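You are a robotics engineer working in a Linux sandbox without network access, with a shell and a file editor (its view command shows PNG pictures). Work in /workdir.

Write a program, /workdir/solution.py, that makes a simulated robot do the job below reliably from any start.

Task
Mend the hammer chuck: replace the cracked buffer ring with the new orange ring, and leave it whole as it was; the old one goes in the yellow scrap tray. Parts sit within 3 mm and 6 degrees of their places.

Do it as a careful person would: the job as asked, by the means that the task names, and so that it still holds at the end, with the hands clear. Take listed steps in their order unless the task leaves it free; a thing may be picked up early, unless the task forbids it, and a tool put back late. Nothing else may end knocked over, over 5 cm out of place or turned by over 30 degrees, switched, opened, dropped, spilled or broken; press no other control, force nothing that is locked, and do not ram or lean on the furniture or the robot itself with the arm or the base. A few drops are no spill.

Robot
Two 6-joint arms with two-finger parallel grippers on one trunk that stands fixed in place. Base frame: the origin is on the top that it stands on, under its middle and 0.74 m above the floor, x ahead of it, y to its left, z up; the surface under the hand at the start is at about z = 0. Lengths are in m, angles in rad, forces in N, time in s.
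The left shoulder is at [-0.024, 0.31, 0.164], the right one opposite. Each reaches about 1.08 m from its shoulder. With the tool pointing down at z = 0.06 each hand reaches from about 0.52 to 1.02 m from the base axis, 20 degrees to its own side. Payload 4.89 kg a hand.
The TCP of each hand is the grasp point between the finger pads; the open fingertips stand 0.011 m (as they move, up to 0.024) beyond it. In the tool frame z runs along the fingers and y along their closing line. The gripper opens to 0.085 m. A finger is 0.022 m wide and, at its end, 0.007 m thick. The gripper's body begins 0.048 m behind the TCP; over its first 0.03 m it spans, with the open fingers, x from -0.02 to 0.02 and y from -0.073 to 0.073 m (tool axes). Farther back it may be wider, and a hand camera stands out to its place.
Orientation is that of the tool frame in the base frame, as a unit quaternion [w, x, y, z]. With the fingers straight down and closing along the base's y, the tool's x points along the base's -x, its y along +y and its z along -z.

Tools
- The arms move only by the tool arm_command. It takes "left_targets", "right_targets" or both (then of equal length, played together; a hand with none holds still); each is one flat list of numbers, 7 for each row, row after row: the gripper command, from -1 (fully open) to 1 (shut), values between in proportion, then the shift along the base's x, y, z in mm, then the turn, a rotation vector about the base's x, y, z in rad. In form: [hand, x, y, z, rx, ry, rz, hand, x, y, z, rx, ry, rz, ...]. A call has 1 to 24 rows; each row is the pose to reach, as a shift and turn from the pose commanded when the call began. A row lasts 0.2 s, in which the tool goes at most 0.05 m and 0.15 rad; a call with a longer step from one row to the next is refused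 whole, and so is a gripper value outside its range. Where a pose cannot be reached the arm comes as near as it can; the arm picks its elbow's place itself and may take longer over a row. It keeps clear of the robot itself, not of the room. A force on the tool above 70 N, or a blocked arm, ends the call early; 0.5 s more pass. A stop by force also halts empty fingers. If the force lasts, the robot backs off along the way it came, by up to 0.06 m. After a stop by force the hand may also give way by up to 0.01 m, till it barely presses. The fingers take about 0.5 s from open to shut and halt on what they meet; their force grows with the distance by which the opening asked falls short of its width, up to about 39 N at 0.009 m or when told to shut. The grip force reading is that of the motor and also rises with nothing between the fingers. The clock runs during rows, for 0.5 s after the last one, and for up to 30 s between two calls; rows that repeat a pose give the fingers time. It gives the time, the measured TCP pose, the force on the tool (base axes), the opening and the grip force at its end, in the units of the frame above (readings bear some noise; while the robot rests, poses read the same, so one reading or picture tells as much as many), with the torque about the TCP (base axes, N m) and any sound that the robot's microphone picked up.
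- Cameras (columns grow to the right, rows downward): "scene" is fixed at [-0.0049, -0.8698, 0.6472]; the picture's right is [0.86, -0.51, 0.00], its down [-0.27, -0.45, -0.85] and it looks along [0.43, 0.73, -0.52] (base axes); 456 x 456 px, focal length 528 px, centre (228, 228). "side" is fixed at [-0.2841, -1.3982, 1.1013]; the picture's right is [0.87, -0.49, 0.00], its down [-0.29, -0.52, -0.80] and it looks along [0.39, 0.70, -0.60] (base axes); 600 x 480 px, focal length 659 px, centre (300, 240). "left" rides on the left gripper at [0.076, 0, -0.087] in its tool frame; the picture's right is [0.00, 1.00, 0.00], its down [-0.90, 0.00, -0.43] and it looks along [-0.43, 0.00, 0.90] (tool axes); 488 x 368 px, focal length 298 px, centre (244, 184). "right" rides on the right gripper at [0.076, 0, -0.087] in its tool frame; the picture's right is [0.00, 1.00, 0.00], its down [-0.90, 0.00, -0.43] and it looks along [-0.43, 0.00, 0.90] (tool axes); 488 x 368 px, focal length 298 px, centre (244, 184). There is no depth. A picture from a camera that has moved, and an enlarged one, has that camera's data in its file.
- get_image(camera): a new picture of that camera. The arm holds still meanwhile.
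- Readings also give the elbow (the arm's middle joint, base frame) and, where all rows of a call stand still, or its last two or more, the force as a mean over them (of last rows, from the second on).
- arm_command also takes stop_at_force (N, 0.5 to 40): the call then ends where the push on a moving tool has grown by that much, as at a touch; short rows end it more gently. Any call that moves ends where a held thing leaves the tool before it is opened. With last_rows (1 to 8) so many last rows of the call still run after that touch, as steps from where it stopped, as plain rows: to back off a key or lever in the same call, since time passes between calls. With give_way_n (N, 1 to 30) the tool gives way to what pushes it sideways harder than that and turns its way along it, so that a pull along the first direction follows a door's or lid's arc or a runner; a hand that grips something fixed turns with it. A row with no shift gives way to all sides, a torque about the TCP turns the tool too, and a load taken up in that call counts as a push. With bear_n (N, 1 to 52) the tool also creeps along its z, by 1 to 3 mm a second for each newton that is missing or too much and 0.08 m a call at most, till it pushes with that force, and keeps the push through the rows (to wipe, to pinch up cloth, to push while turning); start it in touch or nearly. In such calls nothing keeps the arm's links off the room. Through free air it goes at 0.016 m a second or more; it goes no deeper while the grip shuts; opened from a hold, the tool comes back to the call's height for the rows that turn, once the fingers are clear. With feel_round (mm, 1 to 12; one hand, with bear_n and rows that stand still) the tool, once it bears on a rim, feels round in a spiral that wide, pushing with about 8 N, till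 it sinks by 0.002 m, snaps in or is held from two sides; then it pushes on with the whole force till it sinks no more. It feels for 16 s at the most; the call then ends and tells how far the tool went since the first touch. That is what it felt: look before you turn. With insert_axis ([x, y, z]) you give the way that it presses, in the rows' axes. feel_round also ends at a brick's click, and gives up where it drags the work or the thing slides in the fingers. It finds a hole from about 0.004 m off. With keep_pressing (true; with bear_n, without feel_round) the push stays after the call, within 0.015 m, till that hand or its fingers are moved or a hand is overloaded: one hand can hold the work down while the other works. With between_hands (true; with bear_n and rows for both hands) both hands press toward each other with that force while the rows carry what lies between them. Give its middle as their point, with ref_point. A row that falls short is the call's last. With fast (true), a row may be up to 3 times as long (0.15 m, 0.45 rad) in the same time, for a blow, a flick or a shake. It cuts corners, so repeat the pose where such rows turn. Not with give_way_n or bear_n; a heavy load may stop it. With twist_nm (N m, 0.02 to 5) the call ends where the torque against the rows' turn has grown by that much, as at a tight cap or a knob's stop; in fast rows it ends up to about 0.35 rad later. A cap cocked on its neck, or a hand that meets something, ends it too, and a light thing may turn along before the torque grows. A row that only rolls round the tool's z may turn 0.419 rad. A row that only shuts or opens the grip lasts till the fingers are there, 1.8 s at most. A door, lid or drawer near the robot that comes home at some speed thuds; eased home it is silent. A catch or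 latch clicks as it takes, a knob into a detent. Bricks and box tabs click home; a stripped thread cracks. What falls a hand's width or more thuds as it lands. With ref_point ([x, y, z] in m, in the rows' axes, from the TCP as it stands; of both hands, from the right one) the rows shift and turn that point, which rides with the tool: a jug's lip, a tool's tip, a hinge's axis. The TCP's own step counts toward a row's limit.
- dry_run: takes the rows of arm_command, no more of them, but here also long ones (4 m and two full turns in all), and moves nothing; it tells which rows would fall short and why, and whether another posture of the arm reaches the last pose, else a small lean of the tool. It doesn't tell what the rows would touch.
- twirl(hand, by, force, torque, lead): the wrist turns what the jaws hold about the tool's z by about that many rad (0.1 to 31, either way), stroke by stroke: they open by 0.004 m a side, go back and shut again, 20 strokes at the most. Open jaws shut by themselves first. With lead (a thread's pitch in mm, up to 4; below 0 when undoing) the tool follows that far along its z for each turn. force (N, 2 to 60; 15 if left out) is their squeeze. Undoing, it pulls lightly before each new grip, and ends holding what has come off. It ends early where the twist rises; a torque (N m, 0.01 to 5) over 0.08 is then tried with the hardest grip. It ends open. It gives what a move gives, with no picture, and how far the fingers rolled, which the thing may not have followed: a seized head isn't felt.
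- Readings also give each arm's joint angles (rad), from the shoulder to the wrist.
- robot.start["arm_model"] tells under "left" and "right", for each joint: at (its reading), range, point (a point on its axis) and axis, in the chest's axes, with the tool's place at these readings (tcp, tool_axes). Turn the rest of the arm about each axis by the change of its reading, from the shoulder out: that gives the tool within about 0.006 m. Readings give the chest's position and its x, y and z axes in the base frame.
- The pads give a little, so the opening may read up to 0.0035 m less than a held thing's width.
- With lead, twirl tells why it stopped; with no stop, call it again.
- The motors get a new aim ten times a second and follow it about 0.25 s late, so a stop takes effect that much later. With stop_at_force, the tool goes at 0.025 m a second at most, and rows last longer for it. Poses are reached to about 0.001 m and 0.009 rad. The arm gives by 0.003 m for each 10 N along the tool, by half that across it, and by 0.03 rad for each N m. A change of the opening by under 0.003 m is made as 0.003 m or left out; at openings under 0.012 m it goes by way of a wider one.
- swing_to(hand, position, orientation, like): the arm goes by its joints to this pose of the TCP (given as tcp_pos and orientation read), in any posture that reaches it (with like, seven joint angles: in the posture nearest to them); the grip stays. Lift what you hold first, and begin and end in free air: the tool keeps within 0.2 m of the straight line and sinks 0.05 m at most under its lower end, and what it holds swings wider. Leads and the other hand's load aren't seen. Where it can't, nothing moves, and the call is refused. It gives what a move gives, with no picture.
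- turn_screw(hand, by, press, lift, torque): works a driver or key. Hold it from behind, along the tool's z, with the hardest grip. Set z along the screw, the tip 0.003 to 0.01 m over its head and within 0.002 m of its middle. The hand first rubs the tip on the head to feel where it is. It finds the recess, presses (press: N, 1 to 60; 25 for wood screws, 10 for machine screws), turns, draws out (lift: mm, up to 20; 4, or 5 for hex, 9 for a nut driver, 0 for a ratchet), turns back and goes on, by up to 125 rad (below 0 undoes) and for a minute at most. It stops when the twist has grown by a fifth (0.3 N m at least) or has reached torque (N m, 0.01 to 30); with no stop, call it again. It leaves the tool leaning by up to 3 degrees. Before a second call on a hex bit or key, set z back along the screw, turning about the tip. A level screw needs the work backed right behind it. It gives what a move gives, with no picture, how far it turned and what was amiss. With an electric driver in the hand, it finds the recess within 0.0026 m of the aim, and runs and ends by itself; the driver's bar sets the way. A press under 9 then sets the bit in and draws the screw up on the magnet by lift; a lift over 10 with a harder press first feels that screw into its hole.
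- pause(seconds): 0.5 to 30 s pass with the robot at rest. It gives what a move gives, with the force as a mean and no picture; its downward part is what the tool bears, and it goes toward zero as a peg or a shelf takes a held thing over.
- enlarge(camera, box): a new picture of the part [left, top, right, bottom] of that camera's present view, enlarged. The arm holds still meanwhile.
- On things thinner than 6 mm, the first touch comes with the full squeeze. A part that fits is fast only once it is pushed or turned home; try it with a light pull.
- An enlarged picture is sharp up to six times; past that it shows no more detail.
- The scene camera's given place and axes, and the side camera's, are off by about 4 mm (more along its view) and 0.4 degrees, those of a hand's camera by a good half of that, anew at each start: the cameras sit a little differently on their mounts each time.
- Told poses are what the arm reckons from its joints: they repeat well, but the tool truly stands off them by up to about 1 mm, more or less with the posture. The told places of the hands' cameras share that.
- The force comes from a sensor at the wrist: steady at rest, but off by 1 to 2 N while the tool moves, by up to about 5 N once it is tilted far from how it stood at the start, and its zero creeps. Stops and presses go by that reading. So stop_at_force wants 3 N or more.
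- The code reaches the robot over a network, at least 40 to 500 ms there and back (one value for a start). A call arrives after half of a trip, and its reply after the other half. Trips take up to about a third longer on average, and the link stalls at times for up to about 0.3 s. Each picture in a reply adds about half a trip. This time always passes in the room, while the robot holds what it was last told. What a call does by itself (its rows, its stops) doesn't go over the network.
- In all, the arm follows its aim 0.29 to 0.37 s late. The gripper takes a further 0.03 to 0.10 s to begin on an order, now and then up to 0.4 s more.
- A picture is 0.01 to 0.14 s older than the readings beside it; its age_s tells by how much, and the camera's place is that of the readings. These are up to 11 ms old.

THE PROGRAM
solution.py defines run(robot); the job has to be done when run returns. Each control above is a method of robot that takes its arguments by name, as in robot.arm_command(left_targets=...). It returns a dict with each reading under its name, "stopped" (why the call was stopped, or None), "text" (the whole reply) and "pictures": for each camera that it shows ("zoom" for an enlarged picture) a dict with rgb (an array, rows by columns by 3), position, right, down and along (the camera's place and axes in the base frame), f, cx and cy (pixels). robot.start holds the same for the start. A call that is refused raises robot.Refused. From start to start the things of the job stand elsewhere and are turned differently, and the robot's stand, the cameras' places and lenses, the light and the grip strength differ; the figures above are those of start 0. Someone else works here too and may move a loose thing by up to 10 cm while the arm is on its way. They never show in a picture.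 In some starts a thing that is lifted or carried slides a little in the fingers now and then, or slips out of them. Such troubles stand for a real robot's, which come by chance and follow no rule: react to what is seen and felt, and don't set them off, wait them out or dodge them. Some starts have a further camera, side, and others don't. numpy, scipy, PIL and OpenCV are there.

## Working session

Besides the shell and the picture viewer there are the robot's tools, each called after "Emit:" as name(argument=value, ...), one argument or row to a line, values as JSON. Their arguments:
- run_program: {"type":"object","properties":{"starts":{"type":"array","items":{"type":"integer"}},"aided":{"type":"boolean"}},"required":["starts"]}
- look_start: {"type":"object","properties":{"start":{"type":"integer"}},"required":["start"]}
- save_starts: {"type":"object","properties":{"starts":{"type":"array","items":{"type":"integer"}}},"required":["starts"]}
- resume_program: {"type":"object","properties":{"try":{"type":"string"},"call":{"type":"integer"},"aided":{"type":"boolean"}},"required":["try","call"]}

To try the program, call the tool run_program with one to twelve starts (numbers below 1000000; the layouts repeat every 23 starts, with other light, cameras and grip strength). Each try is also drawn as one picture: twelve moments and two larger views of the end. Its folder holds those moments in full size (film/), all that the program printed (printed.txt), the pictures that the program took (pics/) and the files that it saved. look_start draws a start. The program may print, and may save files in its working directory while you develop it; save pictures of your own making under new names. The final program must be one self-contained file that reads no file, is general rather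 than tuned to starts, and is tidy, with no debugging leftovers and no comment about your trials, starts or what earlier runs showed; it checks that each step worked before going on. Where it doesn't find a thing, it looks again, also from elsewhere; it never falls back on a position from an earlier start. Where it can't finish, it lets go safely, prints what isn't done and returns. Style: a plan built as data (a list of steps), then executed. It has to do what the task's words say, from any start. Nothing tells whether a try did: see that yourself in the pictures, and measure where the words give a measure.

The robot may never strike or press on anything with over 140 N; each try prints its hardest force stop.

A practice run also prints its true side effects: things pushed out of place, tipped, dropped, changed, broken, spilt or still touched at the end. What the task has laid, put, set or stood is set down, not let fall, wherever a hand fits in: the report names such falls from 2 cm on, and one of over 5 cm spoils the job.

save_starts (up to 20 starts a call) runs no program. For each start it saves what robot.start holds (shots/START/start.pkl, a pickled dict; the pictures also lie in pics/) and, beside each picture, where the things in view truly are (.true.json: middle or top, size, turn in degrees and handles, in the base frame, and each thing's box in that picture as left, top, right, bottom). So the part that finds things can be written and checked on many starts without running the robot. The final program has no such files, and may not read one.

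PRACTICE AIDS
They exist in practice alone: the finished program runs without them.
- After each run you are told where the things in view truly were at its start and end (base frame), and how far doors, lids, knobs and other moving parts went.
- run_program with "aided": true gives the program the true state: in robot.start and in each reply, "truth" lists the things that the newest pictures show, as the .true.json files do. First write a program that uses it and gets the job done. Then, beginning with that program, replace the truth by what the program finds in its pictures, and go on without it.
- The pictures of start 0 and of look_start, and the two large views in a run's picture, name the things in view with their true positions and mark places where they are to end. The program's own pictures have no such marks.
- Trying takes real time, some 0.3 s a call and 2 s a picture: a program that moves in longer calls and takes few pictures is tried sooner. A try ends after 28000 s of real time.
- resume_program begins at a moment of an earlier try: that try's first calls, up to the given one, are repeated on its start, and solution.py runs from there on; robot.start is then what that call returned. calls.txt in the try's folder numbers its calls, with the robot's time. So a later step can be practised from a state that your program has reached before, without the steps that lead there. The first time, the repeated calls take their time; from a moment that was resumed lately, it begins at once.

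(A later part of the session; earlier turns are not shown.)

```bash
cd /workdir && wc -l src/*.py && cat src/c_job.py | head -n 420
```

```text
  352 src/a_vision.py
  258 src/b_arm.py
  627 src/c_job.py
   55 src/z_debug.py
 1292 total


# ---------------------------------------------------------------- the job

YAWS = np.arange(-np.pi, np.pi, np.pi / 12)
WORK_AREA = lattice((0.26, 0.5, 0), 0.004) + [0.34, -0.27, 0]
LOOK_AHEAD = 0.05   # a held part no longer hides what is under it once the hand is this far beyond
ATTEMPTS = 14


class Job:
    def __init__(self, robot):
        self.robot = robot
        self.arms = [Arm(robot, side) for side in ("right", "left")]
        self.arm = self.arms[1]         # the one at work
        self.parked = []
        self.fixed_cameras = [name for name in ("scene", "side") if name in robot.start["pictures"]]
        self.bench = Bench()
        self.stack = list(ASSEMBLED)    # what is known to be seated on the chuck, bottom first
        self.where = {}                 # pose of each thing's foot, as last known
        self.unsure = set()             # things that have to be looked for again
        self.snapped = set()            # push fits that were heard to go home
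        self.obstacles = []             # posts where the fingers met something during this step
        self.held = None                # the part in the hand
        self.hold = None                # its pose in the tool's axes

    # ------------------------------------------------------------ where things are

    def model(self, name):
        return model_of(tuple(self.stack) if name == "barrel" else (name,))

    def middle(self, name):
        return place(self.where[name], self.model(name).middle)

    def from_spindle(self, name):
        return np.linalg.norm((self.middle(name) - self.middle("barrel"))[:2])

    def on_spindle(self, name):
        return self.from_spindle(name) < 0.012

    def in_tray(self, point):
        return "tray" in self.where and all(np.abs(place(np.linalg.inv(self.where["tray"]), point)[:2]) < (0.05, 0.035))

    def floor_under(self, point):
        return np.array([*point[:2], TRAY_FLOOR if self.in_tray(point) else 0])

    def has_arrived(self, name, goal):
        if goal == "spindle":
            return name in self.stack and (name in self.snapped or not PARTS[name].snaps)
        low = self.where[name][2, 3] < 0.02
        if goal == "tray":
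            return low and self.in_tray(self.middle(name))
        return (low and self.where[name][2, 2] > 0.99 and self.from_spindle(name) > 0.095
                and not self.in_tray(self.middle(name)))

    def record(self, name, frame):
        """Note where a thing is; the chuck takes its parts along."""
        if name == "barrel":
            if name in self.where:
                for part in [part for part in self.where if part != name and self.on_spindle(part)]:
                    self.where[part] = shifted(self.where[part], frame[:3, 3] - self.where[name][:3, 3])
            self.where.update({part: shifted(frame, UP * PARTS[part].seat) for part in self.stack})
            for arm in self.arms:
                arm.mind(frame[:3, 3])
        self.where[name] = frame
        self.unsure.discard(name)

    def posts(self, *but):
        """Upright cylinders (x, y, radius, top) round everything known, but for the named things."""
        posts = self.obstacles + [post for arm in self.arms for post in arm.posts()[:1 if arm is self.arm else 2]]
        for name in self.where.keys() - {*but, self.held}:
            frame, part = self.where[name], PARTS[name]
            if name == "barrel":
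                posts += [(*frame[:2, 3], *size) for size in ((0.06, 0.012), (0.04, 0.05), (0.015, part.height))]
            elif name == "tray":
                posts += [(*place(frame, np.array([x, y, 0]))[:2], 0.025, part.height)
                          for x in (-0.038, 0, 0.038) for y in (-0.023, 0.023)]
            else:
                points, middle = place(frame, self.model(name).edges), self.middle(name)
                posts.append((*middle[:2], np.linalg.norm((points - middle)[:, :2], axis=1).max(), points[:, 2].max()))
        return np.array(posts)

    # ------------------------------------------------------------ looking

    def mount_of(self, camera):
        mounts = [arm.mount for arm in self.arms if arm.side == camera and arm.mount is not None]
        return mounts[0] if mounts else np.eye(4)

    def picture(self, camera=None):
        camera = camera or self.arm.side
        picture = Picture(self.robot.get_image(camera=camera)["pictures"][camera], camera, self.mount_of(camera))
        if camera not in self.fixed_cameras:
            self.bench.note(picture)
        return picture

    def close_up(self, picture, model, frame, margin):
        """An enlarged picture of a model at this pose; the picture itself if that is out of view."""
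        middle = place(frame, model.middle)
        pixels = picture.project(place(frame, model.edges))
        border = margin * picture.scale(middle)
        box = np.clip([pixels.min(0) - border, pixels.max(0) + border], 0, picture.size).astype(int)
        if (box[1] - box[0]).min() < 20:
            return picture
        reply = self.robot.enlarge(camera=picture.camera, box=box.ravel().tolist())
        return Picture(reply["pictures"]["zoom"], picture.camera, self.mount_of(picture.camera), picture.bench)

    def sight(self, name, picture, guess):
        """Measure a thing that lies within a finger's width of a guess."""
        model = self.model(name)
        zoom = self.close_up(picture, model, guess, 0.022)
        floor = place(guess, model.middle) * [1, 1, 0]
        frames = zoom.scan(model, [model.lying(floor, rest) for rest in rests(name)], lattice((0.024, 0.024, 0), 0.0015))
        if not frames:
            return None
        lies_flat = name != "tray" and abs(frames[0][2, 2]) > 0.9
        best = zoom.fit(model, frames[0], () if lies_flat else [UP])
        if name not in ("barrel", "tray") and best.shape < 0.72:
            floor = place(best.frame, model.middle) * [1, 1, 0]
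            fits = [zoom.fit(model, model.lying(floor, tilt @ best.frame[:3, :3]), best.frame[:3, :2].T)
                    for tilt in tilts(0.3)]
            best = max([fit for fit in fits if fit.shape > best.shape + 0.06] or [best], key=lambda fit: fit.score)
        return best if best.shape > 0.5 and best.colour > 0.4 else None

    def settled(self, name, sighting):
        """The sighted pose, moved along the line of sight onto the floor if it is about that low;
        None if the thing cannot be at such a height, and so is something of another size."""
        model, eye = self.model(name), sighting.eye[:3, 3]
        middle = place(sighting.frame, model.middle)
        floor = self.floor_under(middle) if name != "tray" else middle * [1, 1, 0]
        height = sighting.frame[2, 3] - model.lying(floor, sighting.frame[:3, :3])[2, 3]
        distance = np.linalg.norm(middle - eye)
        doubt = 0.003 + 0.06 * distance ** 2
        if abs(height) < doubt * (2 if name in ("barrel", "tray") else 1):
            return shifted(sighting.frame, (middle - eye) * height / (eye[2] - middle[2]))
        return sighting.frame if 0 < height < 0.035 and name not in ("barrel", "tray") else None

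    def spot(self, name, picture, guess):
        sighting = self.sight(name, picture, guess)
        frame = sighting and self.settled(name, sighting)
        if frame is not None:
            self.record(name, frame)
        return frame is not None

    def spot_anywhere(self, name, picture):
        model = self.model(name)
        frames = [model.lying(np.zeros(3), rest) for rest in rests(name)]
        return any(self.spot(name, picture, guess) for guess in picture.scan(model, frames, WORK_AREA, count=3))

    def sight_on_spindle(self, name, zoom, chuck):
        """The best fit of a part that is threaded on the spindle at any height, or perched on its tip."""
        tip, model = PARTS["barrel"].height, model_of((name,), ("barrel",))
        heights = np.arange(PARTS[name].seat - 0.012, tip + 0.003, 0.001)
        fits = [zoom.fit(model, guess, slide=UP) for guess in zoom.scan(model, [chuck], heights[:, None] * UP)]
        if fits and fits[0].shape > 0.62 and fits[0].frame[2, 3] < chuck[2, 3] + tip - 0.015:
            return fits[0]
        fits += [zoom.fit(model, fit.frame, np.eye(3)[:2]) for fit in fits]
        model = self.model(name)
        frames = [model.centred(chuck[:3, 3] + UP * (tip + 0.002), tilt)
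                  for tilt in [np.eye(3), *tilts(0.2), *tilts(0.4), *tilts(0.65)]]
        fits += [zoom.fit(model, guess, np.eye(3)[:2])
                 for guess in zoom.scan(model, frames, lattice((0.008, 0.008, 0.012), 0.002))]
        centred = [fit for fit in fits if np.linalg.norm((place(fit.frame, model.middle) - chuck[:3, 3])[:2]) < 0.011]
        return max(centred, key=lambda fit: fit.score, default=None)

    def spot_on_spindle(self, name, picture):
        """Measure the chuck and a part on its spindle, which counts to the stack if it is seated."""
        part, below = PARTS[name], [other for other in self.stack if other != name]
        model = model_of(tuple(below), (name,))
        zoom = self.close_up(picture, model_of((*below, name)), self.where["barrel"], 0.016)
        guesses = zoom.scan(model, [self.where["barrel"]], lattice((0.015, 0.015, 0), 0.001))
        chuck = guesses and zoom.fit(model, guesses[0])
        if not chuck or chuck.shape < 0.45 or self.settled("barrel", chuck) is None:
            self.unsure.add("barrel")
            return False
        self.stack = below
        self.record("barrel", self.settled("barrel", chuck))
        seen = self.sight_on_spindle(name, zoom, chuck.frame)
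        if not seen or seen.shape < 0.45 or seen.colour < 0.4:
            return False
        frame = shifted(seen.frame, self.where["barrel"][:3, 3] - chuck.frame[:3, 3])
        if abs(frame[2, 3] - self.where["barrel"][2, 3] - part.seat) < 0.003 and frame[2, 2] > 0.995:
            self.stack.append(name)
            frame = shifted(self.where["barrel"], UP * part.seat)
        self.record(name, frame)
        return True

    def measure(self, name):
        """Measure a thing from where the hand is; tells whether it is in view."""
        picture = self.picture()
        self.unsure.add(name)
        if name != "barrel" and self.on_spindle(name):
            self.spot_on_spindle(name, picture)
        else:
            self.spot(name, picture, self.where[name])
        return name not in self.unsure or name not in self.stack[1:] and self.spot_anywhere(name, picture)

    def lookouts(self):
        """Bring the hand camera to one place after another from which it overlooks the bench."""
        for y, yaw in ((-0.12, -1.2), (-0.3, 0.0), (-0.5, 0.0), (-0.1, 0.3), (-0.4, -1.6), (-0.3, 1.2)):
            frame = self.arm.over(pose([0.36, y, 0], attitude(yaw)), SURVEY_HEIGHT)
            if self.arm.reaches(frame) and self.arm.can_go(frame):
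                self.arm.travel(frame)
                yield self.picture()

    def search(self, name):
        """Look for a thing with every camera, and from elsewhere."""
        if any(self.spot_anywhere(name, self.picture(camera)) for camera in self.fixed_cameras):
            return
        for arm in self.by_turn() if self.held is None and "barrel" in self.where else [self.arm]:
            if arm is not self.arm:
                self.take_over(arm)
            if any(self.spot_anywhere(name, picture) for picture in self.lookouts()):
                return
        raise Trouble(f"the {name} is nowhere to be seen")

    def locate(self, name):
        """Measure a thing. If it is not in view, look at the spindle and then everywhere."""
        if self.measure(name):
            return
        if name not in ("barrel", "tray"):
            if "barrel" in self.unsure:
                self.locate("barrel")
            self.take_over(self.bringers(name, "spindle")[0])
            self.approach("barrel", name, lambda: self.deliveries(name, "spindle", self.arm), "barrel")
            if self.spot_on_spindle(name, self.picture()):
                return
        self.search(name)

    def calibrate(self, name):
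        """Find how the hand camera sits on its mount, from views of one thing from all round."""
        arm, model, views = self.arm, self.model(name), []
        heading = arm.posture(arm.tool)[0]
        for offset, beyond in ((0, 0), (-1.1, 0.05), (-2.3, 0), (1.1, 0.05), (2.3, 0)):
            frame = arm.over(pose(self.middle(name) + turn(UP * (heading + offset)) @ [beyond, 0, 0],
                                  attitude(heading + offset)))
            if arm.reaches(frame) and clearance([frame], arm.opening, self.posts()) > 0.01 and arm.can_go(frame):
                arm.travel(frame)
                views.append(self.sight(name, self.picture(), self.where[name]))
        views = [view for view in views if view]
        if len(views) < 2:
            raise Trouble(f"the {name} could not be seen from several sides")
        seen = [place(np.linalg.inv(view.eye) @ view.frame, model.middle) for view in views]

        def misses(x):
            mount = pose(x[:3], turn(x[3:6]))
            return [point - place(np.linalg.inv(view.eye @ mount), x[6:]) for view, point in zip(views, seen)]

        def weighted(x):
            sideways = [(miss - 0.8 * unit(point) * (miss @ unit(point))) / 0.0003 for miss, point in zip(misses(x), seen)]
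            return np.r_[np.ravel(sideways), x[:3] / 0.003, x[3:6] / 0.005, (x[8] - self.middle(name)[2]) / 0.0007]

        solution = least_squares(weighted, np.r_[np.zeros(6), self.middle(name)], loss="soft_l1", x_scale=1e-3).x
        if np.abs(weighted(solution)[:-7]).max() > 5:
            raise Trouble(f"the {name} moved while it was measured")
        arm.mount = pose(solution[:3], turn(solution[3:6]))

    def look_in_hand(self):
        """Measure how the part sits between the fingers, which may have squashed it to an oval."""
        if self.fingers_empty():
            raise Slipped("the fingers are empty")
        picture, tool = self.picture(), self.arm.tool
        model, part = self.model(self.held), PARTS[self.held]
        expected = tool @ self.hold
        narrowed = min(self.arm.width / (2 * part.radius), 1) if part.grip else 1
        oval = np.eye(3) + (narrowed - 1) * np.outer(self.hold[1, :3], self.hold[1, :3])
        for leans, reach in (((0, -0.15, 0.15, -0.35, 0.35), 0.012), (np.arange(-8, 9) * 0.2, 0.024)):
            rotations = [turn(lean * tool[:3, 1]) @ expected[:3, :3] @ oval for lean in leans]
            frames = [model.centred(place(expected, model.middle), rotation) for rotation in rotations]
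            zoom = self.close_up(picture, model, expected, reach)
            guesses = zoom.scan(model, frames, lattice((0.012, 0, reach), 0.001) @ tool[:3, :3].T)
            seen = guesses and zoom.fit(model, guesses[0], [tool[:3, 1]])
            if seen and seen.shape > 0.5 and seen.colour > 0.35:
                self.hold = np.linalg.inv(tool) @ seen.frame @ pose(0, np.linalg.inv(oval))
                return
        raise Trouble("it is not seen between the fingers")

    # ------------------------------------------------------------ choosing how to stand

    def upright_lean(self):
        """The lean of the tool at which the held part stands upright."""
        return wrap(np.pi - np.arctan2(self.hold[0, 2], self.hold[2, 2]))

    def grips(self, name):
        """Tool poses that grip a part, each with a cost."""
        part, frame = PARTS[name], self.where[name]
        axis, floor = frame[:3, 2], self.floor_under(frame[:3, 3])[2]
        slant, towards = np.arccos(np.clip(axis[2], -1, 1)), np.arctan2(axis[1], axis[0])
        pads = place(frame, UP * (part.depth - PAD)) if slant < 0.45 else self.middle(name)
        if self.on_spindle(name):
            stances = [(towards + yaw, 0) for yaw in YAWS]
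        elif slant < 0.45:
            stances = [(towards + yaw, lean) for yaw in YAWS for lean in (0, -0.15, 0.15, -0.3, 0.3, 0.5)]
        elif slant > 3:
            stances = [(yaw, LEAN_RANGE[1] - 0.01) for yaw in YAWS]
        else:
            need = slant if slant < 1.6 else slant - np.pi / 2
            stances = [(yaw, lean) for yaw, sign in ((towards, -1), (towards + np.pi, 1))
                       for lean in np.r_[0, np.linspace(LEAN_RANGE[0] + 0.01, LEAN_RANGE[1] - 0.01, 9)]
                       if LEAN_RANGE[0] < lean + sign * need < LEAN_RANGE[1]]
        return [(off_the_floor(pose(pads - PAD * attitude(yaw, lean)[:, 2], attitude(yaw, lean)), floor),
                 3 * (lean != 0) + 4 * abs(lean) + 20 * np.sin(slant) * abs(np.sin(yaw - towards)))
                for yaw, lean in stances]

    def lowered(self, name, point, rotation):
        """The tool pose, turned like this, at which the held part rests on a point."""
        hold = self.hold if self.held else pose(UP * PARTS[name].depth, DOWN)
        frame = self.model(name).lying(point, rotation @ hold[:3, :3])
        return off_the_floor(frame @ np.linalg.inv(hold), point[2])

    def settings(self, name, point):
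        """Tool poses that set the held part on the bench: upright, or else a quarter turn nearer to that."""
        leans = [self.upright_lean() + quarter * np.pi / 2 for quarter in (0, 1, -1)]
        lean = np.clip(min(leans, key=lambda lean: abs(lean - np.clip(lean, *LEAN_RANGE))), *LEAN_RANGE)
        return [(self.lowered(name, point, attitude(yaw, lean)), 0) for yaw in YAWS]

    def deliveries(self, name, goal, arm):
        """Tool poses that bring a part onto its seat on the spindle, or onto the tray's floor."""
        if goal == "spindle":
            seat = self.where["barrel"][:3, 3] + UP * (PARTS[name].seat + PARTS[name].depth)
            return [(pose(seat, attitude(yaw)), 0) for yaw in YAWS]
        tray = self.where["tray"]
        lengthwise = np.arctan2(tray[1, 0], tray[0, 0])
        across = unit(np.cross(tray[:3, 3] - arm.shoulder, UP))
        return [(self.lowered(name, self.floor_under(tray[:3, 3]), attitude(lengthwise + side, tilt=tilt * across)),
                 10 * abs(tilt)) for side in (-np.pi / 2, np.pi / 2) for tilt in np.arange(-6, 7) * 0.06]

    def ways(self, arm, name, options, into=None):
        """For the options that an arm can take, the best first: where to look from, and the way down."""
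        onto_spindle = into == "barrel" or into is None and self.held is None and self.on_spindle(name)
        known = self.posts(name, into, *(self.stack if onto_spindle else ()))
        strangers = self.bench.strangers(self.posts())
        opening = 2 * PARTS[name].radius + 0.014
        present = yaw_and_tilt(arm.tool)[0]
        ways = []
        for low, cost in options:
            above = at_height(low, TRAVEL_HEIGHT if onto_spindle else low[2, 3] + 0.05)
            if not (arm.reaches(low) and arm.reaches(above)):
                continue
            hover, yaw = arm.over(low), yaw_and_tilt(low)[0]
            wanted = shifted(pose([*low[:2, 3], TRAVEL_HEIGHT], hover[:3, :3]), -hover[:3, 0] * LOOK_AHEAD * bool(self.held))
            view = arm.over(wanted)
            gap = clearance([low, above, (above + hover) / 2, hover, view], opening, known)
            if gap > 0.001 and arm.reaches(hover) and arm.reaches(view):
                near = strangers[np.linalg.norm(strangers[:, :2] - low[:2, 3], axis=1) < 0.2]
                cost += (200 * max(0, 0.025 - gap) + 60 * np.clip(0.02 - clearance([low], opening, near), 0, 0.05)
                         + 50 * np.linalg.norm(view - wanted)
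                         + 0.3 * abs(wrap(yaw - arm.posture(low)[0])) + 0.4 * abs(wrap(yaw - present)))
                ways.append((cost, view, [hover, above, low]))
        return [way[1:] for way in sorted(ways, key=lambda way: way[0])]

    def choose(self, name, options, into=None):
        for view, way in self.ways(self.arm, name, options, into)[:25]:
            if self.arm.can_go(view, way):
                return view, way
        raise Trouble(f"the {self.arm.side} hand finds no way to get there")

    def approach(self, target, name, options, into=None):
        """Go over the target and measure it, again and again till it stays put. Gives the way down."""
        for _ in range(5):
            view, way = self.choose(name, options(), into)
            self.arm.travel(view)
            before = self.where[target]
            if not self.measure(target):
                raise Trouble(f"the {target} is not where it was")
            shift = self.where[target][:3, 3] - before[:3, 3]
            turned = np.abs(self.where[target][:3, :3] - before[:3, :3]).max()
            if np.linalg.norm(shift) < 0.006 and turned < 0.06:
                if self.arm.mount is not None or self.held:
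                    return [shifted(way[0], shift * [1, 1, 0])] + [shifted(frame, shift) for frame in way[1:]]
                self.calibrate("barrel" if self.on_spindle(target) else target)
        raise Trouble(f"the {target} could not be measured at rest")

    def free_spots(self, name, arms):
        """Bare places near the chuck, with room for the part and the fingers, that these arms reach."""
        room = self.bench.room(self.posts(name)) - PARTS[name].radius
        distance = np.linalg.norm(self.bench.points - self.where["barrel"][:3, 3], axis=-1)
        usable = (room > 0.012) & (distance > 0.105)
        cost = (distance - 5 * np.minimum(room, 0.045))[usable]
        for point in self.bench.points[usable][np.argsort(cost)]:
            heights = [point + [x, y, z] for x, y in ((0.012, 0), (-0.012, 0), (0, -0.012)) for z in (0.02, 0.15)]
            if all(arm.reaches(pose(p, attitude(arm.posture(pose(p, DOWN))[0]))) for arm in arms for p in heights):
                yield point

    # ------------------------------------------------------------ handling

    def by_turn(self):
        return sorted((arm for arm in self.arms if not arm.folded), key=lambda arm: arm is not self.arm)

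    def take_over(self, arm):
        """Let this arm work; the other one keeps out of its way."""
        for other in self.arms:
            if other is not arm and other not in self.parked:
                other.park()
        self.arm, self.parked = arm, [other for other in self.arms if other is not arm]

    def bringers(self, name, goal):
        """The arms that can take a part to its goal."""
        into = "barrel" if goal == "spindle" else goal
        arms = [arm for arm in self.by_turn()
                if goal == "bench" or self.ways(arm, name, self.deliveries(name, goal, arm), into)]
        if not arms:
            self.unsure.add(into)
            raise Trouble(f"neither hand can get to the {goal}")
        return arms

    def pick(self, name, firmly):
        """Grip a part and lift it. A soft one is left round till it is clear, and after that unless firmly."""
        arm, part = self.arm, PARTS[name]
        arm.jaws(2 * part.radius + 0.014)
        _, above, low = self.approach(name, name, lambda: self.grips(name))
        on_spindle, before = self.on_spindle(name), self.middle(name)
        if not on_spindle:
            self.reach_down(above, 0.005)
            if not self.measure(name) or np.linalg.norm(self.middle(name) - before) > 0.005:
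                raise Trouble("it is no longer under the hand")
            low = shifted(low, (self.middle(name) - before) * [1, 1, 0])
        arm.glide(at_height(low, above[2, 3]))
        self.reach_down(low, 0.003)
        arm.jaws(part.grip)
        self.stack = [other for other in self.stack if other != name]
```

```bash
cd /workdir && sed -n '421,900p' src/c_job.py
```

```text
        self.snapped.discard(name)
        self.held, self.hold = name, np.linalg.inv(arm.tool) @ self.where[name]
        if self.fingers_empty():
            raise Trouble("the fingers closed on nothing")
        if on_spindle and arm.feel(at_height(arm.tool, above[2, 3]), 25):
            self.let_go()
            raise Trouble("it sticks on the spindle")
        arm.rise()
        if firmly and part.grip:
            arm.jaws(0)
        self.look_in_hand()

    def reach_down(self, goal, step):
        """Lower the open hand; where the fingers meet something, they keep away for the rest of the step."""
        arm = self.arm
        if arm.feel(goal, 7, step) and arm.tool[2, 3] > goal[2, 3] + 0.003:
            tips = place(arm.tool, np.array([[0, side * (arm.opening / 2 + 0.007), FINGER_REACH] for side in (-1, 1)]))
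            self.obstacles += [(x, y, 0.001, z) for x, y, z in tips if z < 0.05]
            raise Trouble("the fingers met something on the way down")

    def fingers_empty(self):
        return self.arm.width < PARTS[self.held].radius

    def crooked(self):
        return abs(self.upright_lean()) > 0.12

    def let_go(self, wider=0.012):
        """Open the fingers and lift them clear."""
        name, self.held = self.held, None
        self.where[name] = self.arm.tool @ self.hold
        self.arm.jaws(2 * PARTS[name].radius + wider)
        self.arm.rise()

    def lower(self, way, floor):
        """Go down a way till the held part rests, and let it go there."""
        arm, (hover, above, low) = self.arm, way
        arm.glide(hover)
        if not arm.feel(above, 8, 0.005):
            arm.feel(off_the_floor(shifted(low, -UP * 0.008), floor - 0.002), 4, 0.002)
        if arm.tool[2, 3] > low[2, 3] + 0.018:
            self.obstacles.append((*low[:2, 3], 0.01, 0.001))
            raise Trouble("something lies where it was to be set down")
        self.let_go(0.012 if floor == 0 else 0.008)

    def set_aside(self, arms):
        name, tried = self.held, []
        for round_ in range(2):
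            for point in self.free_spots(name, arms):
                if len(tried) < 6 * (round_ + 1) and all(np.linalg.norm(point - other) > 0.03 for other in tried):
                    tried.append(point)
                    try:
                        view, way = self.choose(name, self.settings(name, point))
                    except Trouble:
                        continue
                    self.arm.travel(view)
                    if self.bench.confirm(self.picture(), point, PARTS[name].radius + 0.01):
                        return self.lower(way, 0)
            list(self.lookouts())
        raise Trouble("there is no free place on the bench")

    def discard(self):
        name = self.held
        way = self.approach("tray", name, lambda: self.deliveries(name, "tray", self.arm), "tray")
        self.unsure.add("tray")
        self.lower(way, TRAY_FLOOR)

    def slide_on(self):
        """Thread the held part onto the spindle and press it onto its seat."""
        arm, name, part = self.arm, self.held, PARTS[self.held]
        low = self.approach("barrel", name, lambda: self.deliveries(name, "spindle", arm), "barrel")[-1]
        self.look_in_hand()
        lean = self.upright_lean() if abs(self.upright_lean()) > 0.03 else 0
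        rotation = attitude(yaw_and_tilt(low)[0], lean)
        tip = self.where["barrel"][:3, 3] + UP * PARTS["barrel"].height
        poised = pose(tip + UP * 0.008 - rotation @ self.hold[:3, 3], rotation)
        if self.crooked() or lean and not arm.reaches(poised):
            raise Trouble("it sits crooked in the fingers")
        for goal in (at_height(poised, TRAVEL_HEIGHT), poised, poised):
            arm.glide(goal)
        if part.grip:
            self.work_over(tip)
            arm.jaws(0)
        arm.heard_snap = False
        seated = self.where["barrel"][2, 3] + part.seat + max(self.hold[2, 3], FINGER_REACH)
        beyond = seated - 0.006 - 0.0005 * part.push
        touched = arm.feel(at_height(arm.tool, beyond), part.push, 0.002)
        if arm.tool[2, 3] > seated + 0.006 and not part.grip:
            arm.follow([arm.tool] * 2, bear_n=10, feel_round=3)
            touched = arm.feel(at_height(arm.tool, beyond), part.push, 0.002)
        if not touched:
            raise Trouble("the spindle was not under it")
        if arm.tool[2, 3] > seated + 0.006 and (arm.tool @ self.hold)[2, 3] > tip[2] - 0.008 - 0.03 * (name == "grip sleeve"):
            raise Trouble("it does not slide onto the spindle")
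        self.let_go()
        if arm.heard_snap:
            self.snapped.add(name)

    def work_over(self, tip):
        """Coax a lightly held part over the spindle's tip, till its middle is past. Off to the side
        it tips towards its overhang; off along the closing line it stays behind, level."""
        arm, middle = self.arm, self.model(self.held).middle
        nudges, aside = [0.001, -0.002, 0.003], np.zeros(3)
        for _ in range(8):
            part = arm.tool @ self.hold
            to_go = place(part, middle)[2] - tip[2] + 0.0055
            if to_go < 0.0015:
                return
            step = min(to_go, 0.004 if aside.any() else 0.006 + max(0, part[2, 3] - tip[2]))
            frames = [shifted(arm.tool, aside - UP * down) for down in np.linspace(0, step, 8)]
            before = self.hold[2, 3]
            arm.follow(frames, stop_at_force=6)
            self.look_in_hand()
            slant = (arm.tool @ self.hold)[:3, 2] * [1, 1, 0]
            if np.linalg.norm(slant) > 0.4 or self.hold[2, 3] < 0.01:
                break
            if np.linalg.norm(slant) > 0.08:
                aside = -unit(slant) * min(0.012 * np.linalg.norm(slant), 0.002)
            elif before - self.hold[2, 3] > 0.0025 and nudges:
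                aside = nudges.pop(0) * arm.tool[:3, 1]
            else:
                aside = np.zeros(3)
        raise Trouble("it does not go over the tip of the spindle")

    def carry(self, name, goal):
        """Take a part one leg nearer to its goal: by way of the bench if one hand cannot do it all."""
        takers = [arm for arm in self.by_turn() if self.ways(arm, name, self.grips(name))]
        if not takers:
            self.obstacles = []
            raise Trouble("neither hand can get to it")
        bringers = self.bringers(name, goal)
        arm = ([arm for arm in takers if arm in bringers] + takers)[0]
        self.take_over(arm)
        self.pick(name, firmly=goal != "spindle" or arm not in bringers)
        if arm not in bringers:
            self.set_aside([arm, bringers[0]])
        elif goal == "tray":
            self.discard()
        elif goal == "bench" or self.crooked():
            self.set_aside([arm])
        else:
            self.slide_on()

    def empty_hand(self):
        """Lift the hand clear, and set down what it may still be holding after a mishap."""
        self.arm.rise()
        if self.held:
            self.arm.jaws(0)
            if self.fingers_empty():
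                return self.let_go()
            with suppress(Trouble):
                self.look_in_hand()
            self.set_aside([self.arm])

    def bring(self, name, goal):
        """Do one step of the plan, and see that it is done."""
        self.obstacles = []
        for attempt in range(ATTEMPTS):
            try:
                if attempt:
                    self.empty_hand()
                    for thing in sorted(self.unsure & {"barrel", "tray"}) + [name]:
                        self.locate(thing)
                    if self.has_arrived(name, goal):
                        return
                self.carry(name, goal)
            except Trouble as trouble:
                print(f"{name}: {trouble}")
        raise Trouble(f"the {name} could not be brought to the {goal}")

    def survey(self):
        """Find the chuck, the new ring and the tray, and map the bench round them."""
        self.search("barrel")
        for name in ("orange ring", "tray"):
            any(self.spot_anywhere(name, self.picture(camera)) for camera in self.fixed_cameras)

        def reached(arm):
            return sum(weight * arm.reaches(pose(self.where[name][:3, 3] + UP * height, DOWN))
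                       for name, height, weight in (("barrel", TRAVEL_HEIGHT, 3), ("orange ring", 0.02, 1), ("tray", 0.03, 1))
                       if name in self.where)

        self.take_over(max(self.arms, key=reached))
        for picture in islice(self.lookouts(), 3):
            for name in {"orange ring", "tray"} - self.where.keys():
                self.spot_anywhere(name, picture)
        for name in {"orange ring", "tray"} - self.where.keys():
            self.search(name)

    def finish(self):
        """Set down whatever is still held, and take the hand clear."""
        try:
            self.empty_hand()
            self.arm.rise(SURVEY_HEIGHT)
        except Trouble as trouble:
            print(f"The hand could not be taken clear: {trouble}")


def run(robot):
    job, steps = Job(robot), list(PLAN)
    try:
        job.survey()
        while steps:
            job.bring(*steps[0])
            steps.pop(0)
        print("The chuck is mended and the cracked ring lies in the scrap tray.")
    except Trouble as trouble:
        print(f"Stopped: {trouble}. Not done:", ", ".join(f"{name} to the {goal}" for name, goal in steps))
    job.finish()
```

```bash
cd /workdir && cat src/b_arm.py && cat src/z_debug.py && cat rep.py build.sh
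```

```text
class Bench:
    """A map of where the bench top has been seen to be bare."""

    CELL = 0.005

    def __init__(self):
        x, y = np.meshgrid(np.arange(0, 0.68, self.CELL), np.arange(-0.8, 0.3, self.CELL), indexing="ij")
        self.points = np.dstack([x, y, 0 * x])
        self.bare = np.zeros(x.shape, np.uint8)

    def plain_in(self, picture):
        tones = picture.tones - picture.bench
        slope = np.hypot(*np.gradient(cv2.GaussianBlur(tones[..., 2], (0, 0), 1.2)))
        chroma = np.abs(cv2.blur(tones[..., :2], (5, 5))).max(-1)
        plain = (chroma < 0.075) & (tones[..., 2] > -0.6) & (slope < 0.022)
        plain = cv2.erode(plain.astype(np.float32), np.ones((3, 3)))
        return (picture.sample(plain, self.points) > 0.9).astype(np.uint8)

    def note(self, picture):
        """Add the wide plain patches of a picture; narrow ones may be paper or a thing's face."""
        disc = cv2.getStructuringElement(cv2.MORPH_ELLIPSE, (13, 13))
        self.bare |= cv2.morphologyEx(self.plain_in(picture), cv2.MORPH_OPEN, disc, borderValue=0)

    def confirm(self, picture, spot, radius):
        """Whether a spot is still bare; the map takes the answer over."""
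        inside = np.linalg.norm(self.points - spot, axis=-1) < radius
        still_bare = self.plain_in(picture)[inside].mean() > 0.97
        self.bare[inside] = still_bare
        return still_bare

    def gap_to(self, posts):
        gap = np.full(self.bare.shape, np.inf)
        for x, y, radius, _ in posts:
            gap = np.minimum(gap, np.linalg.norm(self.points - [x, y, 0], axis=-1) - radius)
        return gap

    def room(self, posts):
        """For each cell, the distance to the nearest thing or unseen place."""
        return np.minimum(cv2.distanceTransform(self.bare, cv2.DIST_L2, 5) * self.CELL, self.gap_to(posts))

    def strangers(self, posts):
        """Posts for whatever else may stand on the bench: the wider a patch, the taller."""
        unknown = (self.bare == 0) & (self.gap_to(posts) > 0.02)
        tops = np.minimum(2 * cv2.distanceTransform(unknown.astype(np.uint8), cv2.DIST_L2, 5) * self.CELL, 0.15)
        cells = np.dstack([self.points[..., :2], np.full(tops.shape, 2 * self.CELL), tops])
        return cells[::3, ::3][unknown[::3, ::3]]


# ---------------------------------------------------------------- the arms

DOWN = np.diag([-1.0, 1.0, -1.0])   # fingers straight down, hand camera on the robot's side
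TRAVEL_HEIGHT = 0.19                # the TCP and any held part clear the chuck
SURVEY_HEIGHT = 0.33
WIDE_OPEN = 0.085
FINGER_REACH = 0.0215               # from the TCP to the fingertips, at the width of a ring
PAD = 0.0165                        # from the TCP to where the pads meet a part
LEAN_RANGE = (-0.55, 1.06)          # about the closing line; below it the camera meets the bench


class Trouble(Exception):
    """A step went wrong in a way that another look and another attempt may put right."""


class Slipped(Trouble):
    """The held part has left the fingers."""


def attitude(yaw, lean=0.0, tilt=(0, 0, 0)):
    return turn(tilt) @ turn(UP * yaw) @ DOWN @ turn([0, lean, 0])


def yaw_and_tilt(frame):
    tilt = swing(-UP, frame[:3, 2])
    level = turn(-tilt) @ frame[:3, :3] @ DOWN
    return np.arctan2(level[1, 0], level[0, 0]), tilt


def off_the_floor(tool, floor):
    """The tool pose, raised if need be so that no fingertip touches the floor."""
    tips = place(tool, np.array([[x, y, FINGER_REACH] for x in (-0.011, 0.011) for y in (-0.031, 0.031)]))
    return shifted(tool, UP * max(0, floor + 0.001 - tips[:, 2].min()))


def clearance(tools, opening, posts):
    """The least gap between the hand, at any of these poses, and posts (x, y, radius, top)."""
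    half = opening / 2
    balls = np.array([(0, 0, -0.085, 0.04), (0, 0, -0.14, 0.045), (0, 0, -0.242, 0.06)] + [
        (x, side * y, z, radius) for side in (-1, 1) for x, y, z, radius in (
            (0, half + 0.001, 0.011, 0.01), (0, half + 0.008, -0.022, 0.016), (0, 0.05, -0.063, 0.024),
            (0.076, 0.012, -0.1, 0.028))])
    centres = np.vstack([place(tool, balls[:, :3]) for tool in tools])[:, None]
    beside = np.linalg.norm(centres[..., :2] - posts[:, :2], axis=-1) - posts[:, 2]
    over = centres[..., 2] - posts[:, 3]
    gaps = np.hypot(np.maximum(beside, 0), np.maximum(over, 0)) + np.minimum(np.maximum(beside, over), 0)
    return (gaps - np.tile(balls[:, 3], len(tools))[:, None]).min(initial=1.0)


class Arm:
    WRIST, OFFSET, LINK = 0.242, 0.134, 0.1   # wrist behind the TCP, beside the arm's plane, last link
    SPAN = (0.17, 0.803)                      # from the shoulder to the end of the forearm
    PARKS = {"left": (-0.45, 0.4, 0.36), "right": (-2.5, 0.45, 0.4)}   # bearing, radius, height

    def __init__(self, robot, side):
        self.robot, self.side, self.reading = robot, side, robot.start
        self.sign = 1 if side == "right" else -1
        self.shoulder = np.add(robot.start["chest position"], robot.start["arm_model"][side]["point"][0])
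        self.opening = WIDE_OPEN
        self.heard_snap = False
        self.mount = None            # how the hand camera truly sits, once that is measured
        self.headings = (-2.9, 2.9)
        self.folded = abs(wrap(self.posture(self.tool)[0] - self.heading)) > 0.5   # reaches over its back

    @property
    def tool(self):
        w, x, y, z = self.reading[f"{self.side}_orientation"]
        return pose(self.reading[f"{self.side}_tcp_pos"], Rotation.from_quat([x, y, z, w]).as_matrix())

    @property
    def heading(self):
        return self.sign * self.reading[f"{self.side}_joint angles"][0]

    @property
    def width(self):
        return self.reading[f"{self.side}_grip_width"]

    def posts(self):
        """The arm's foot and its shoulder housing, which stands out to one side."""
        housing = self.shoulder + turn(UP * self.heading) @ [0, 0.14 * self.sign, 0]
        return [(*self.shoulder[:2], 0.08, 0.25), (*housing[:2], 0.07, 0.25)]

    def mind(self, chuck):
        """Keep the shoulder housing from sweeping over a chuck that stands close by."""
        x, y, _ = chuck - self.shoulder
        barred = np.arctan2(y, x) - self.sign * np.pi / 2
        if np.hypot(x, y) > 0.24:
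            self.headings = (-2.9, 2.9)
        elif self.heading > barred:
            self.headings = (min(barred + 0.9, self.heading), 2.9)
        else:
            self.headings = (-2.9, max(barred - 0.9, self.heading))

    def posture(self, frame):
        """Heading of the arm's plane, span of its two long links, and the wrist's radius."""
        wrist = frame[:3, 3] - self.WRIST * frame[:3, 2] - self.shoulder
        radius = np.hypot(*wrist[:2])
        heading = np.arctan2(wrist[1], wrist[0]) - self.sign * np.arcsin(self.OFFSET / max(radius, self.OFFSET))
        across = np.array([-np.sin(heading), np.cos(heading), 0])
        end = wrist - self.sign * self.OFFSET * across - self.LINK * unit(np.cross(frame[:3, 2], across))
        return heading, np.linalg.norm(end), radius

    def reaches(self, frame):
        heading, span, radius = self.posture(frame)
        return (not self.folded and radius > 0.21 and self.SPAN[0] < span < self.SPAN[1]
                and self.headings[0] <= heading <= self.headings[1]
                and abs(wrap(yaw_and_tilt(frame)[0] - heading)) < 2.8)

    def over(self, frame, height=TRAVEL_HEIGHT):
        """The upright pose at a height over this one, or as near to it as the arm reaches."""
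        out = (frame[:3, 3] - self.shoulder) * [1, 1, 0]
        farthest = np.hypot(self.OFFSET, self.LINK + np.sqrt(
            (self.SPAN[1] - 0.002) ** 2 - (height + self.WRIST - self.shoulder[2]) ** 2))
        position = self.shoulder + unit(out) * np.clip(np.linalg.norm(out), 0.23, farthest)
        return pose([*position[:2], height], attitude(yaw_and_tilt(frame)[0]))

    def arc(self, start, goal, step):
        """Poses from start to goal, round the shoulder and without winding the wrist up."""
        def polar(frame):
            x, y, _ = frame[:3, 3] - self.shoulder
            heading, (yaw, tilt) = self.posture(frame)[0], yaw_and_tilt(frame)
            return np.array([np.arctan2(y, x), np.hypot(x, y), frame[2, 3], heading + wrap(yaw - heading), *tilt])

        first, last = polar(start), polar(goal)
        change = last - first
        length = np.linalg.norm(change[:3] * [max(first[1], last[1]), 1, 1])
        count = int(max(length / step, (abs(change[3]) + np.linalg.norm(change[4:])) / 0.12)) + 1
        return [pose([*(self.shoulder[:2] + radius * np.array([np.cos(bearing), np.sin(bearing)])), z],
                     attitude(yaw, tilt=tilt))
                for bearing, radius, z, yaw, *tilt in np.linspace(first, last, count + 1)[1:]]

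    def route(self, goal):
        """Up, across at a safe height, and down to the goal."""
        height = max(self.tool[2, 3], goal[2, 3], TRAVEL_HEIGHT)
        corners = [self.tool, self.over(self.tool, height), self.over(goal, height), goal]
        return [frame for ends in zip(corners, corners[1:]) for frame in self.arc(*ends, 0.03)]

    def rows(self, frames):
        start, hand = self.tool, np.clip(1 - 2 * self.opening / WIDE_OPEN, -1, 1)
        values, twist = [], np.zeros(3)
        for frame in frames:
            short = Rotation.from_matrix(frame[:3, :3] @ start[:3, :3].T).as_rotvec()
            twist = min(short, short - 2 * np.pi * unit(short), key=lambda way: np.linalg.norm(way - twist))
            values += [hand, *(1000 * (frame[:3, 3] - start[:3, 3])), *twist]
        return {f"{self.side}_targets": [float(value) for value in values]}

    def can_go(self, goal, then=()):
        """Whether the robot itself finds the way to a goal, and the poses after it, within reach."""
        route = self.route(goal)
        frames = route[::-(len(route) // 16 + 1)][::-1] + list(then)
        try:
            return "fall short" not in self.robot.dry_run(**self.rows(frames))["text"]
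        except self.robot.Refused:
            return False

    def follow(self, frames, **options):
        """Move through the poses; tells whether a touch ended the move."""
        for first in range(0, len(frames), 22):
            leg = frames[first:first + 22]
            try:
                self.reading = self.robot.arm_command(**self.rows(leg + leg[-1:]), **options)
            except self.robot.Refused as refusal:
                raise Trouble(f"the move was refused: {refusal}") from refusal
            self.heard_snap |= any(line.startswith("heard") and "snap" in line
                                   for line in self.reading["text"].splitlines())
            reason = self.reading["stopped"]
            if reason and "left the tool" in reason:
                raise Slipped("it slipped out of the fingers")
            if reason and "stop_at_force" in options and "force" in reason:
                return True
            if reason:
                raise Trouble(reason)
        return False

    def glide(self, goal, step=0.015):
        self.follow(self.arc(self.tool, goal, step))

    def feel(self, goal, force, step=0.004):
        """Move slowly; tells whether a touch of this force came before the goal."""
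        step = max(step, np.linalg.norm(goal[:3, 3] - self.tool[:3, 3]) / 20)
        return self.follow(self.arc(self.tool, goal, step), stop_at_force=force)

    def travel(self, goal):
        self.follow(self.route(goal))
        if np.linalg.norm(self.tool[:3, 3] - goal[:3, 3]) > 0.01:
            raise Trouble(f"the {self.side} arm fell short")

    def rise(self, height=TRAVEL_HEIGHT):
        """Straight up for as far as the arm reaches, then upright to this height."""
        lifts = np.arange(height - self.tool[2, 3], 0, -0.01)
        lifted = [frame for frame in (shifted(self.tool, UP * lift) for lift in lifts) if self.reaches(frame)]
        for goal in lifted[:1] + [self.over(self.tool, max(height, self.tool[2, 3]))]:
            if not np.allclose(goal, self.tool, atol=0.005):
                self.glide(goal, 0.01)

    def jaws(self, opening):
        self.opening = opening
        with suppress(Slipped):   # a soft part that gives way can read as a lost one
            self.follow([self.tool] * 2)

    def park(self):
        """Get out of the other arm's way."""
        if not self.folded:
            bearing, radius, height = self.PARKS[self.side]
            aside = self.sign * np.arcsin(self.OFFSET / radius)
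            bearing = np.clip(bearing - aside, *self.headings) + aside
            position = self.shoulder + turn(UP * bearing) @ [radius, 0, 0]
            self.travel(pose([*position[:2], height], attitude(bearing)))


# ======== development harness (not part of the final program)
import time as _time, traceback as _tb, pickle as _pk
_LOG=open('log.txt','w'); _PICS=[]; _T={}
_TN={'barrel':'hammer nose barrel','dust cap':'black dust cap','grip sleeve':'grey grip sleeve','stop ring':'bronze stop ring','cracked ring':'cracked buffer ring','orange ring':'orange ring','tray':'yellow scrap tray'}
def _log(*a): _LOG.write(' '.join(str(x) for x in a)+'\n'); _LOG.flush()
def _f(v,k=1000): return '('+' '.join('%.1f'%(k*x) for x in v)+')'
class _Spy:
    def __init__(s,r): s._r=r; s.start=r.start; s.Refused=r.Refused; s.n=0; s.clock=0
    def __getattr__(s,n):
        f=getattr(s._r,n)
        def g(**k):
            r=f(**k); s.n+=1; s.clock=r.get('clock',s.clock)
            for t in r.get('truth',[]): _T[t['name']]=t
            if n=='arm_command':
                h='left' if 'left_targets' in k else 'right'; heard=[l for l in r['text'].split('\n') if l.startswith('heard') or 'felt' in l or 'short' in l]
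                _log('   #%d t%.0f'%(s.n,s.clock),h[0],_f(r[h+'_tcp_pos']),'F',r[h+'_force'],'w%.1f gf%.1f'%(1000*r[h+'_grip_width'],r[h+'_grip_force']),{a:b for a,b in k.items() if 'targ' not in a} or '',(r['stopped'] or '')[:90],heard or '')
            if n=='dry_run' and 'short' in r['text']: _log('   dry',r['text'][:200].replace('\n',' '))
            if n in('get_image','enlarge'): _log('   #%d'%s.n,n,k.get('camera'))
            return r
        return g
def _wrap(cls,name,show):
    f=getattr(cls,name)
    def g(self,*a,**k):
        t=_time.process_time()
        try: r=f(self,*a,**k)
        except Trouble as e:
            _log(name,[x for x in a if isinstance(x,str)],'TROUBLE',e); raise
        _log(name,[x for x in a if isinstance(x,str)],show(self,a,r),'%.1fs'%(_time.process_time()-t)); return r
    setattr(cls,name,g)
def _err(job,n):
    t=_T.get(_TN[n])
    if n not in job.where: return 'unknown'
    m=place(job.where[n],model_of((n,)).middle)
    return _f(m)+' az%.2f'%job.where[n][2,2]+(' ERR'+_f(m-t['centre'])+' tilt%s'%t['tilt'] if t and 'centre' in t else '')
_wrap(Picture,'fit',lambda s,a,r:'%s shape %.2f col %.2f az%.3f'%(_f(r.frame[:3,3]),r.shape,r.colour,r.frame[2,2]))
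for _n in('spot','spot_on_spindle','search'): _wrap(Job,_n,lambda s,a,r:'%s %s %s'%(r,_err(s,a[0]),len(s.stack)))
_wrap(Job,'look_in_hand',lambda s,a,r:'%s hold %s lean %.1f w%.1f'%(s.held,_f(s.hold[:3,3]),np.degrees(s.upright_lean()),1000*s.arm.width)+(' ERR'+_f(s.arm.tool[:3,:3].T@(place(s.arm.tool@s.hold,s.model(s.held).middle)-_T[_TN[s.held]]['centre']))+' tilt%s'%_T[_TN[s.held]]['tilt'] if _TN[s.held] in _T else ''))
_wrap(Job,'calibrate',lambda s,a,r:_f(s.arm.mount[:3,3])+_f(Rotation.from_matrix(s.arm.mount[:3,:3]).as_rotvec()))
_wrap(Job,'choose',lambda s,a,r:'%s yaw %.2f tilt %s'%(_f(r[1][2][:3,3]),yaw_and_tilt(r[1][2])[0],_f(yaw_and_tilt(r[1][2])[1],57.3)))
_wrap(Bench,'confirm',lambda s,a,r:r)
for _n in('bring','pick','work_over','take_over','slide_on','discard','set_aside'): _wrap(Job,_n,lambda s,a,r:(r,s.arm.side))
_fin=Job.finish
def _finish(s):
    _fin(s); cv2.imwrite('bench.png',255*s.bench.bare[::-1,::-1])
Job.finish=_finish
_run=run
def run(robot):
    spy=_Spy(robot)
    for t in robot.start.get('truth',[]): _T[t['name']]=t
    try: _run(spy)
    except Exception:
        _log(_tb.format_exc()); print(_tb.format_exc()[-700:])
    print('calls',spy.n,'clock',spy.clock,'cpu %.0f'%_time.process_time())
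import sys,glob,re
for d in sorted(glob.glob(f'/workdir/runs/{sys.argv[1]}_start*'),key=lambda x:int(x.split('start')[-1])):
    L=open(d+'/log.txt').read().split('\n'); print('==',d.split('/')[-1])
    for l in L:
        if re.search(sys.argv[2],l): print('  ',l[:int(sys.argv[3]) if len(sys.argv)>3 else 150])
#!/bin/bash
cd /workdir; cat src/a_vision.py src/b_arm.py src/c_job.py > clean.py
if [ "$1" = final ]; then cp clean.py solution.py; else cat clean.py src/z_debug.py > solution.py; fi
python3 -c "import ast;ast.parse(open('/workdir/solution.py').read())"; wc -l solution.py
```

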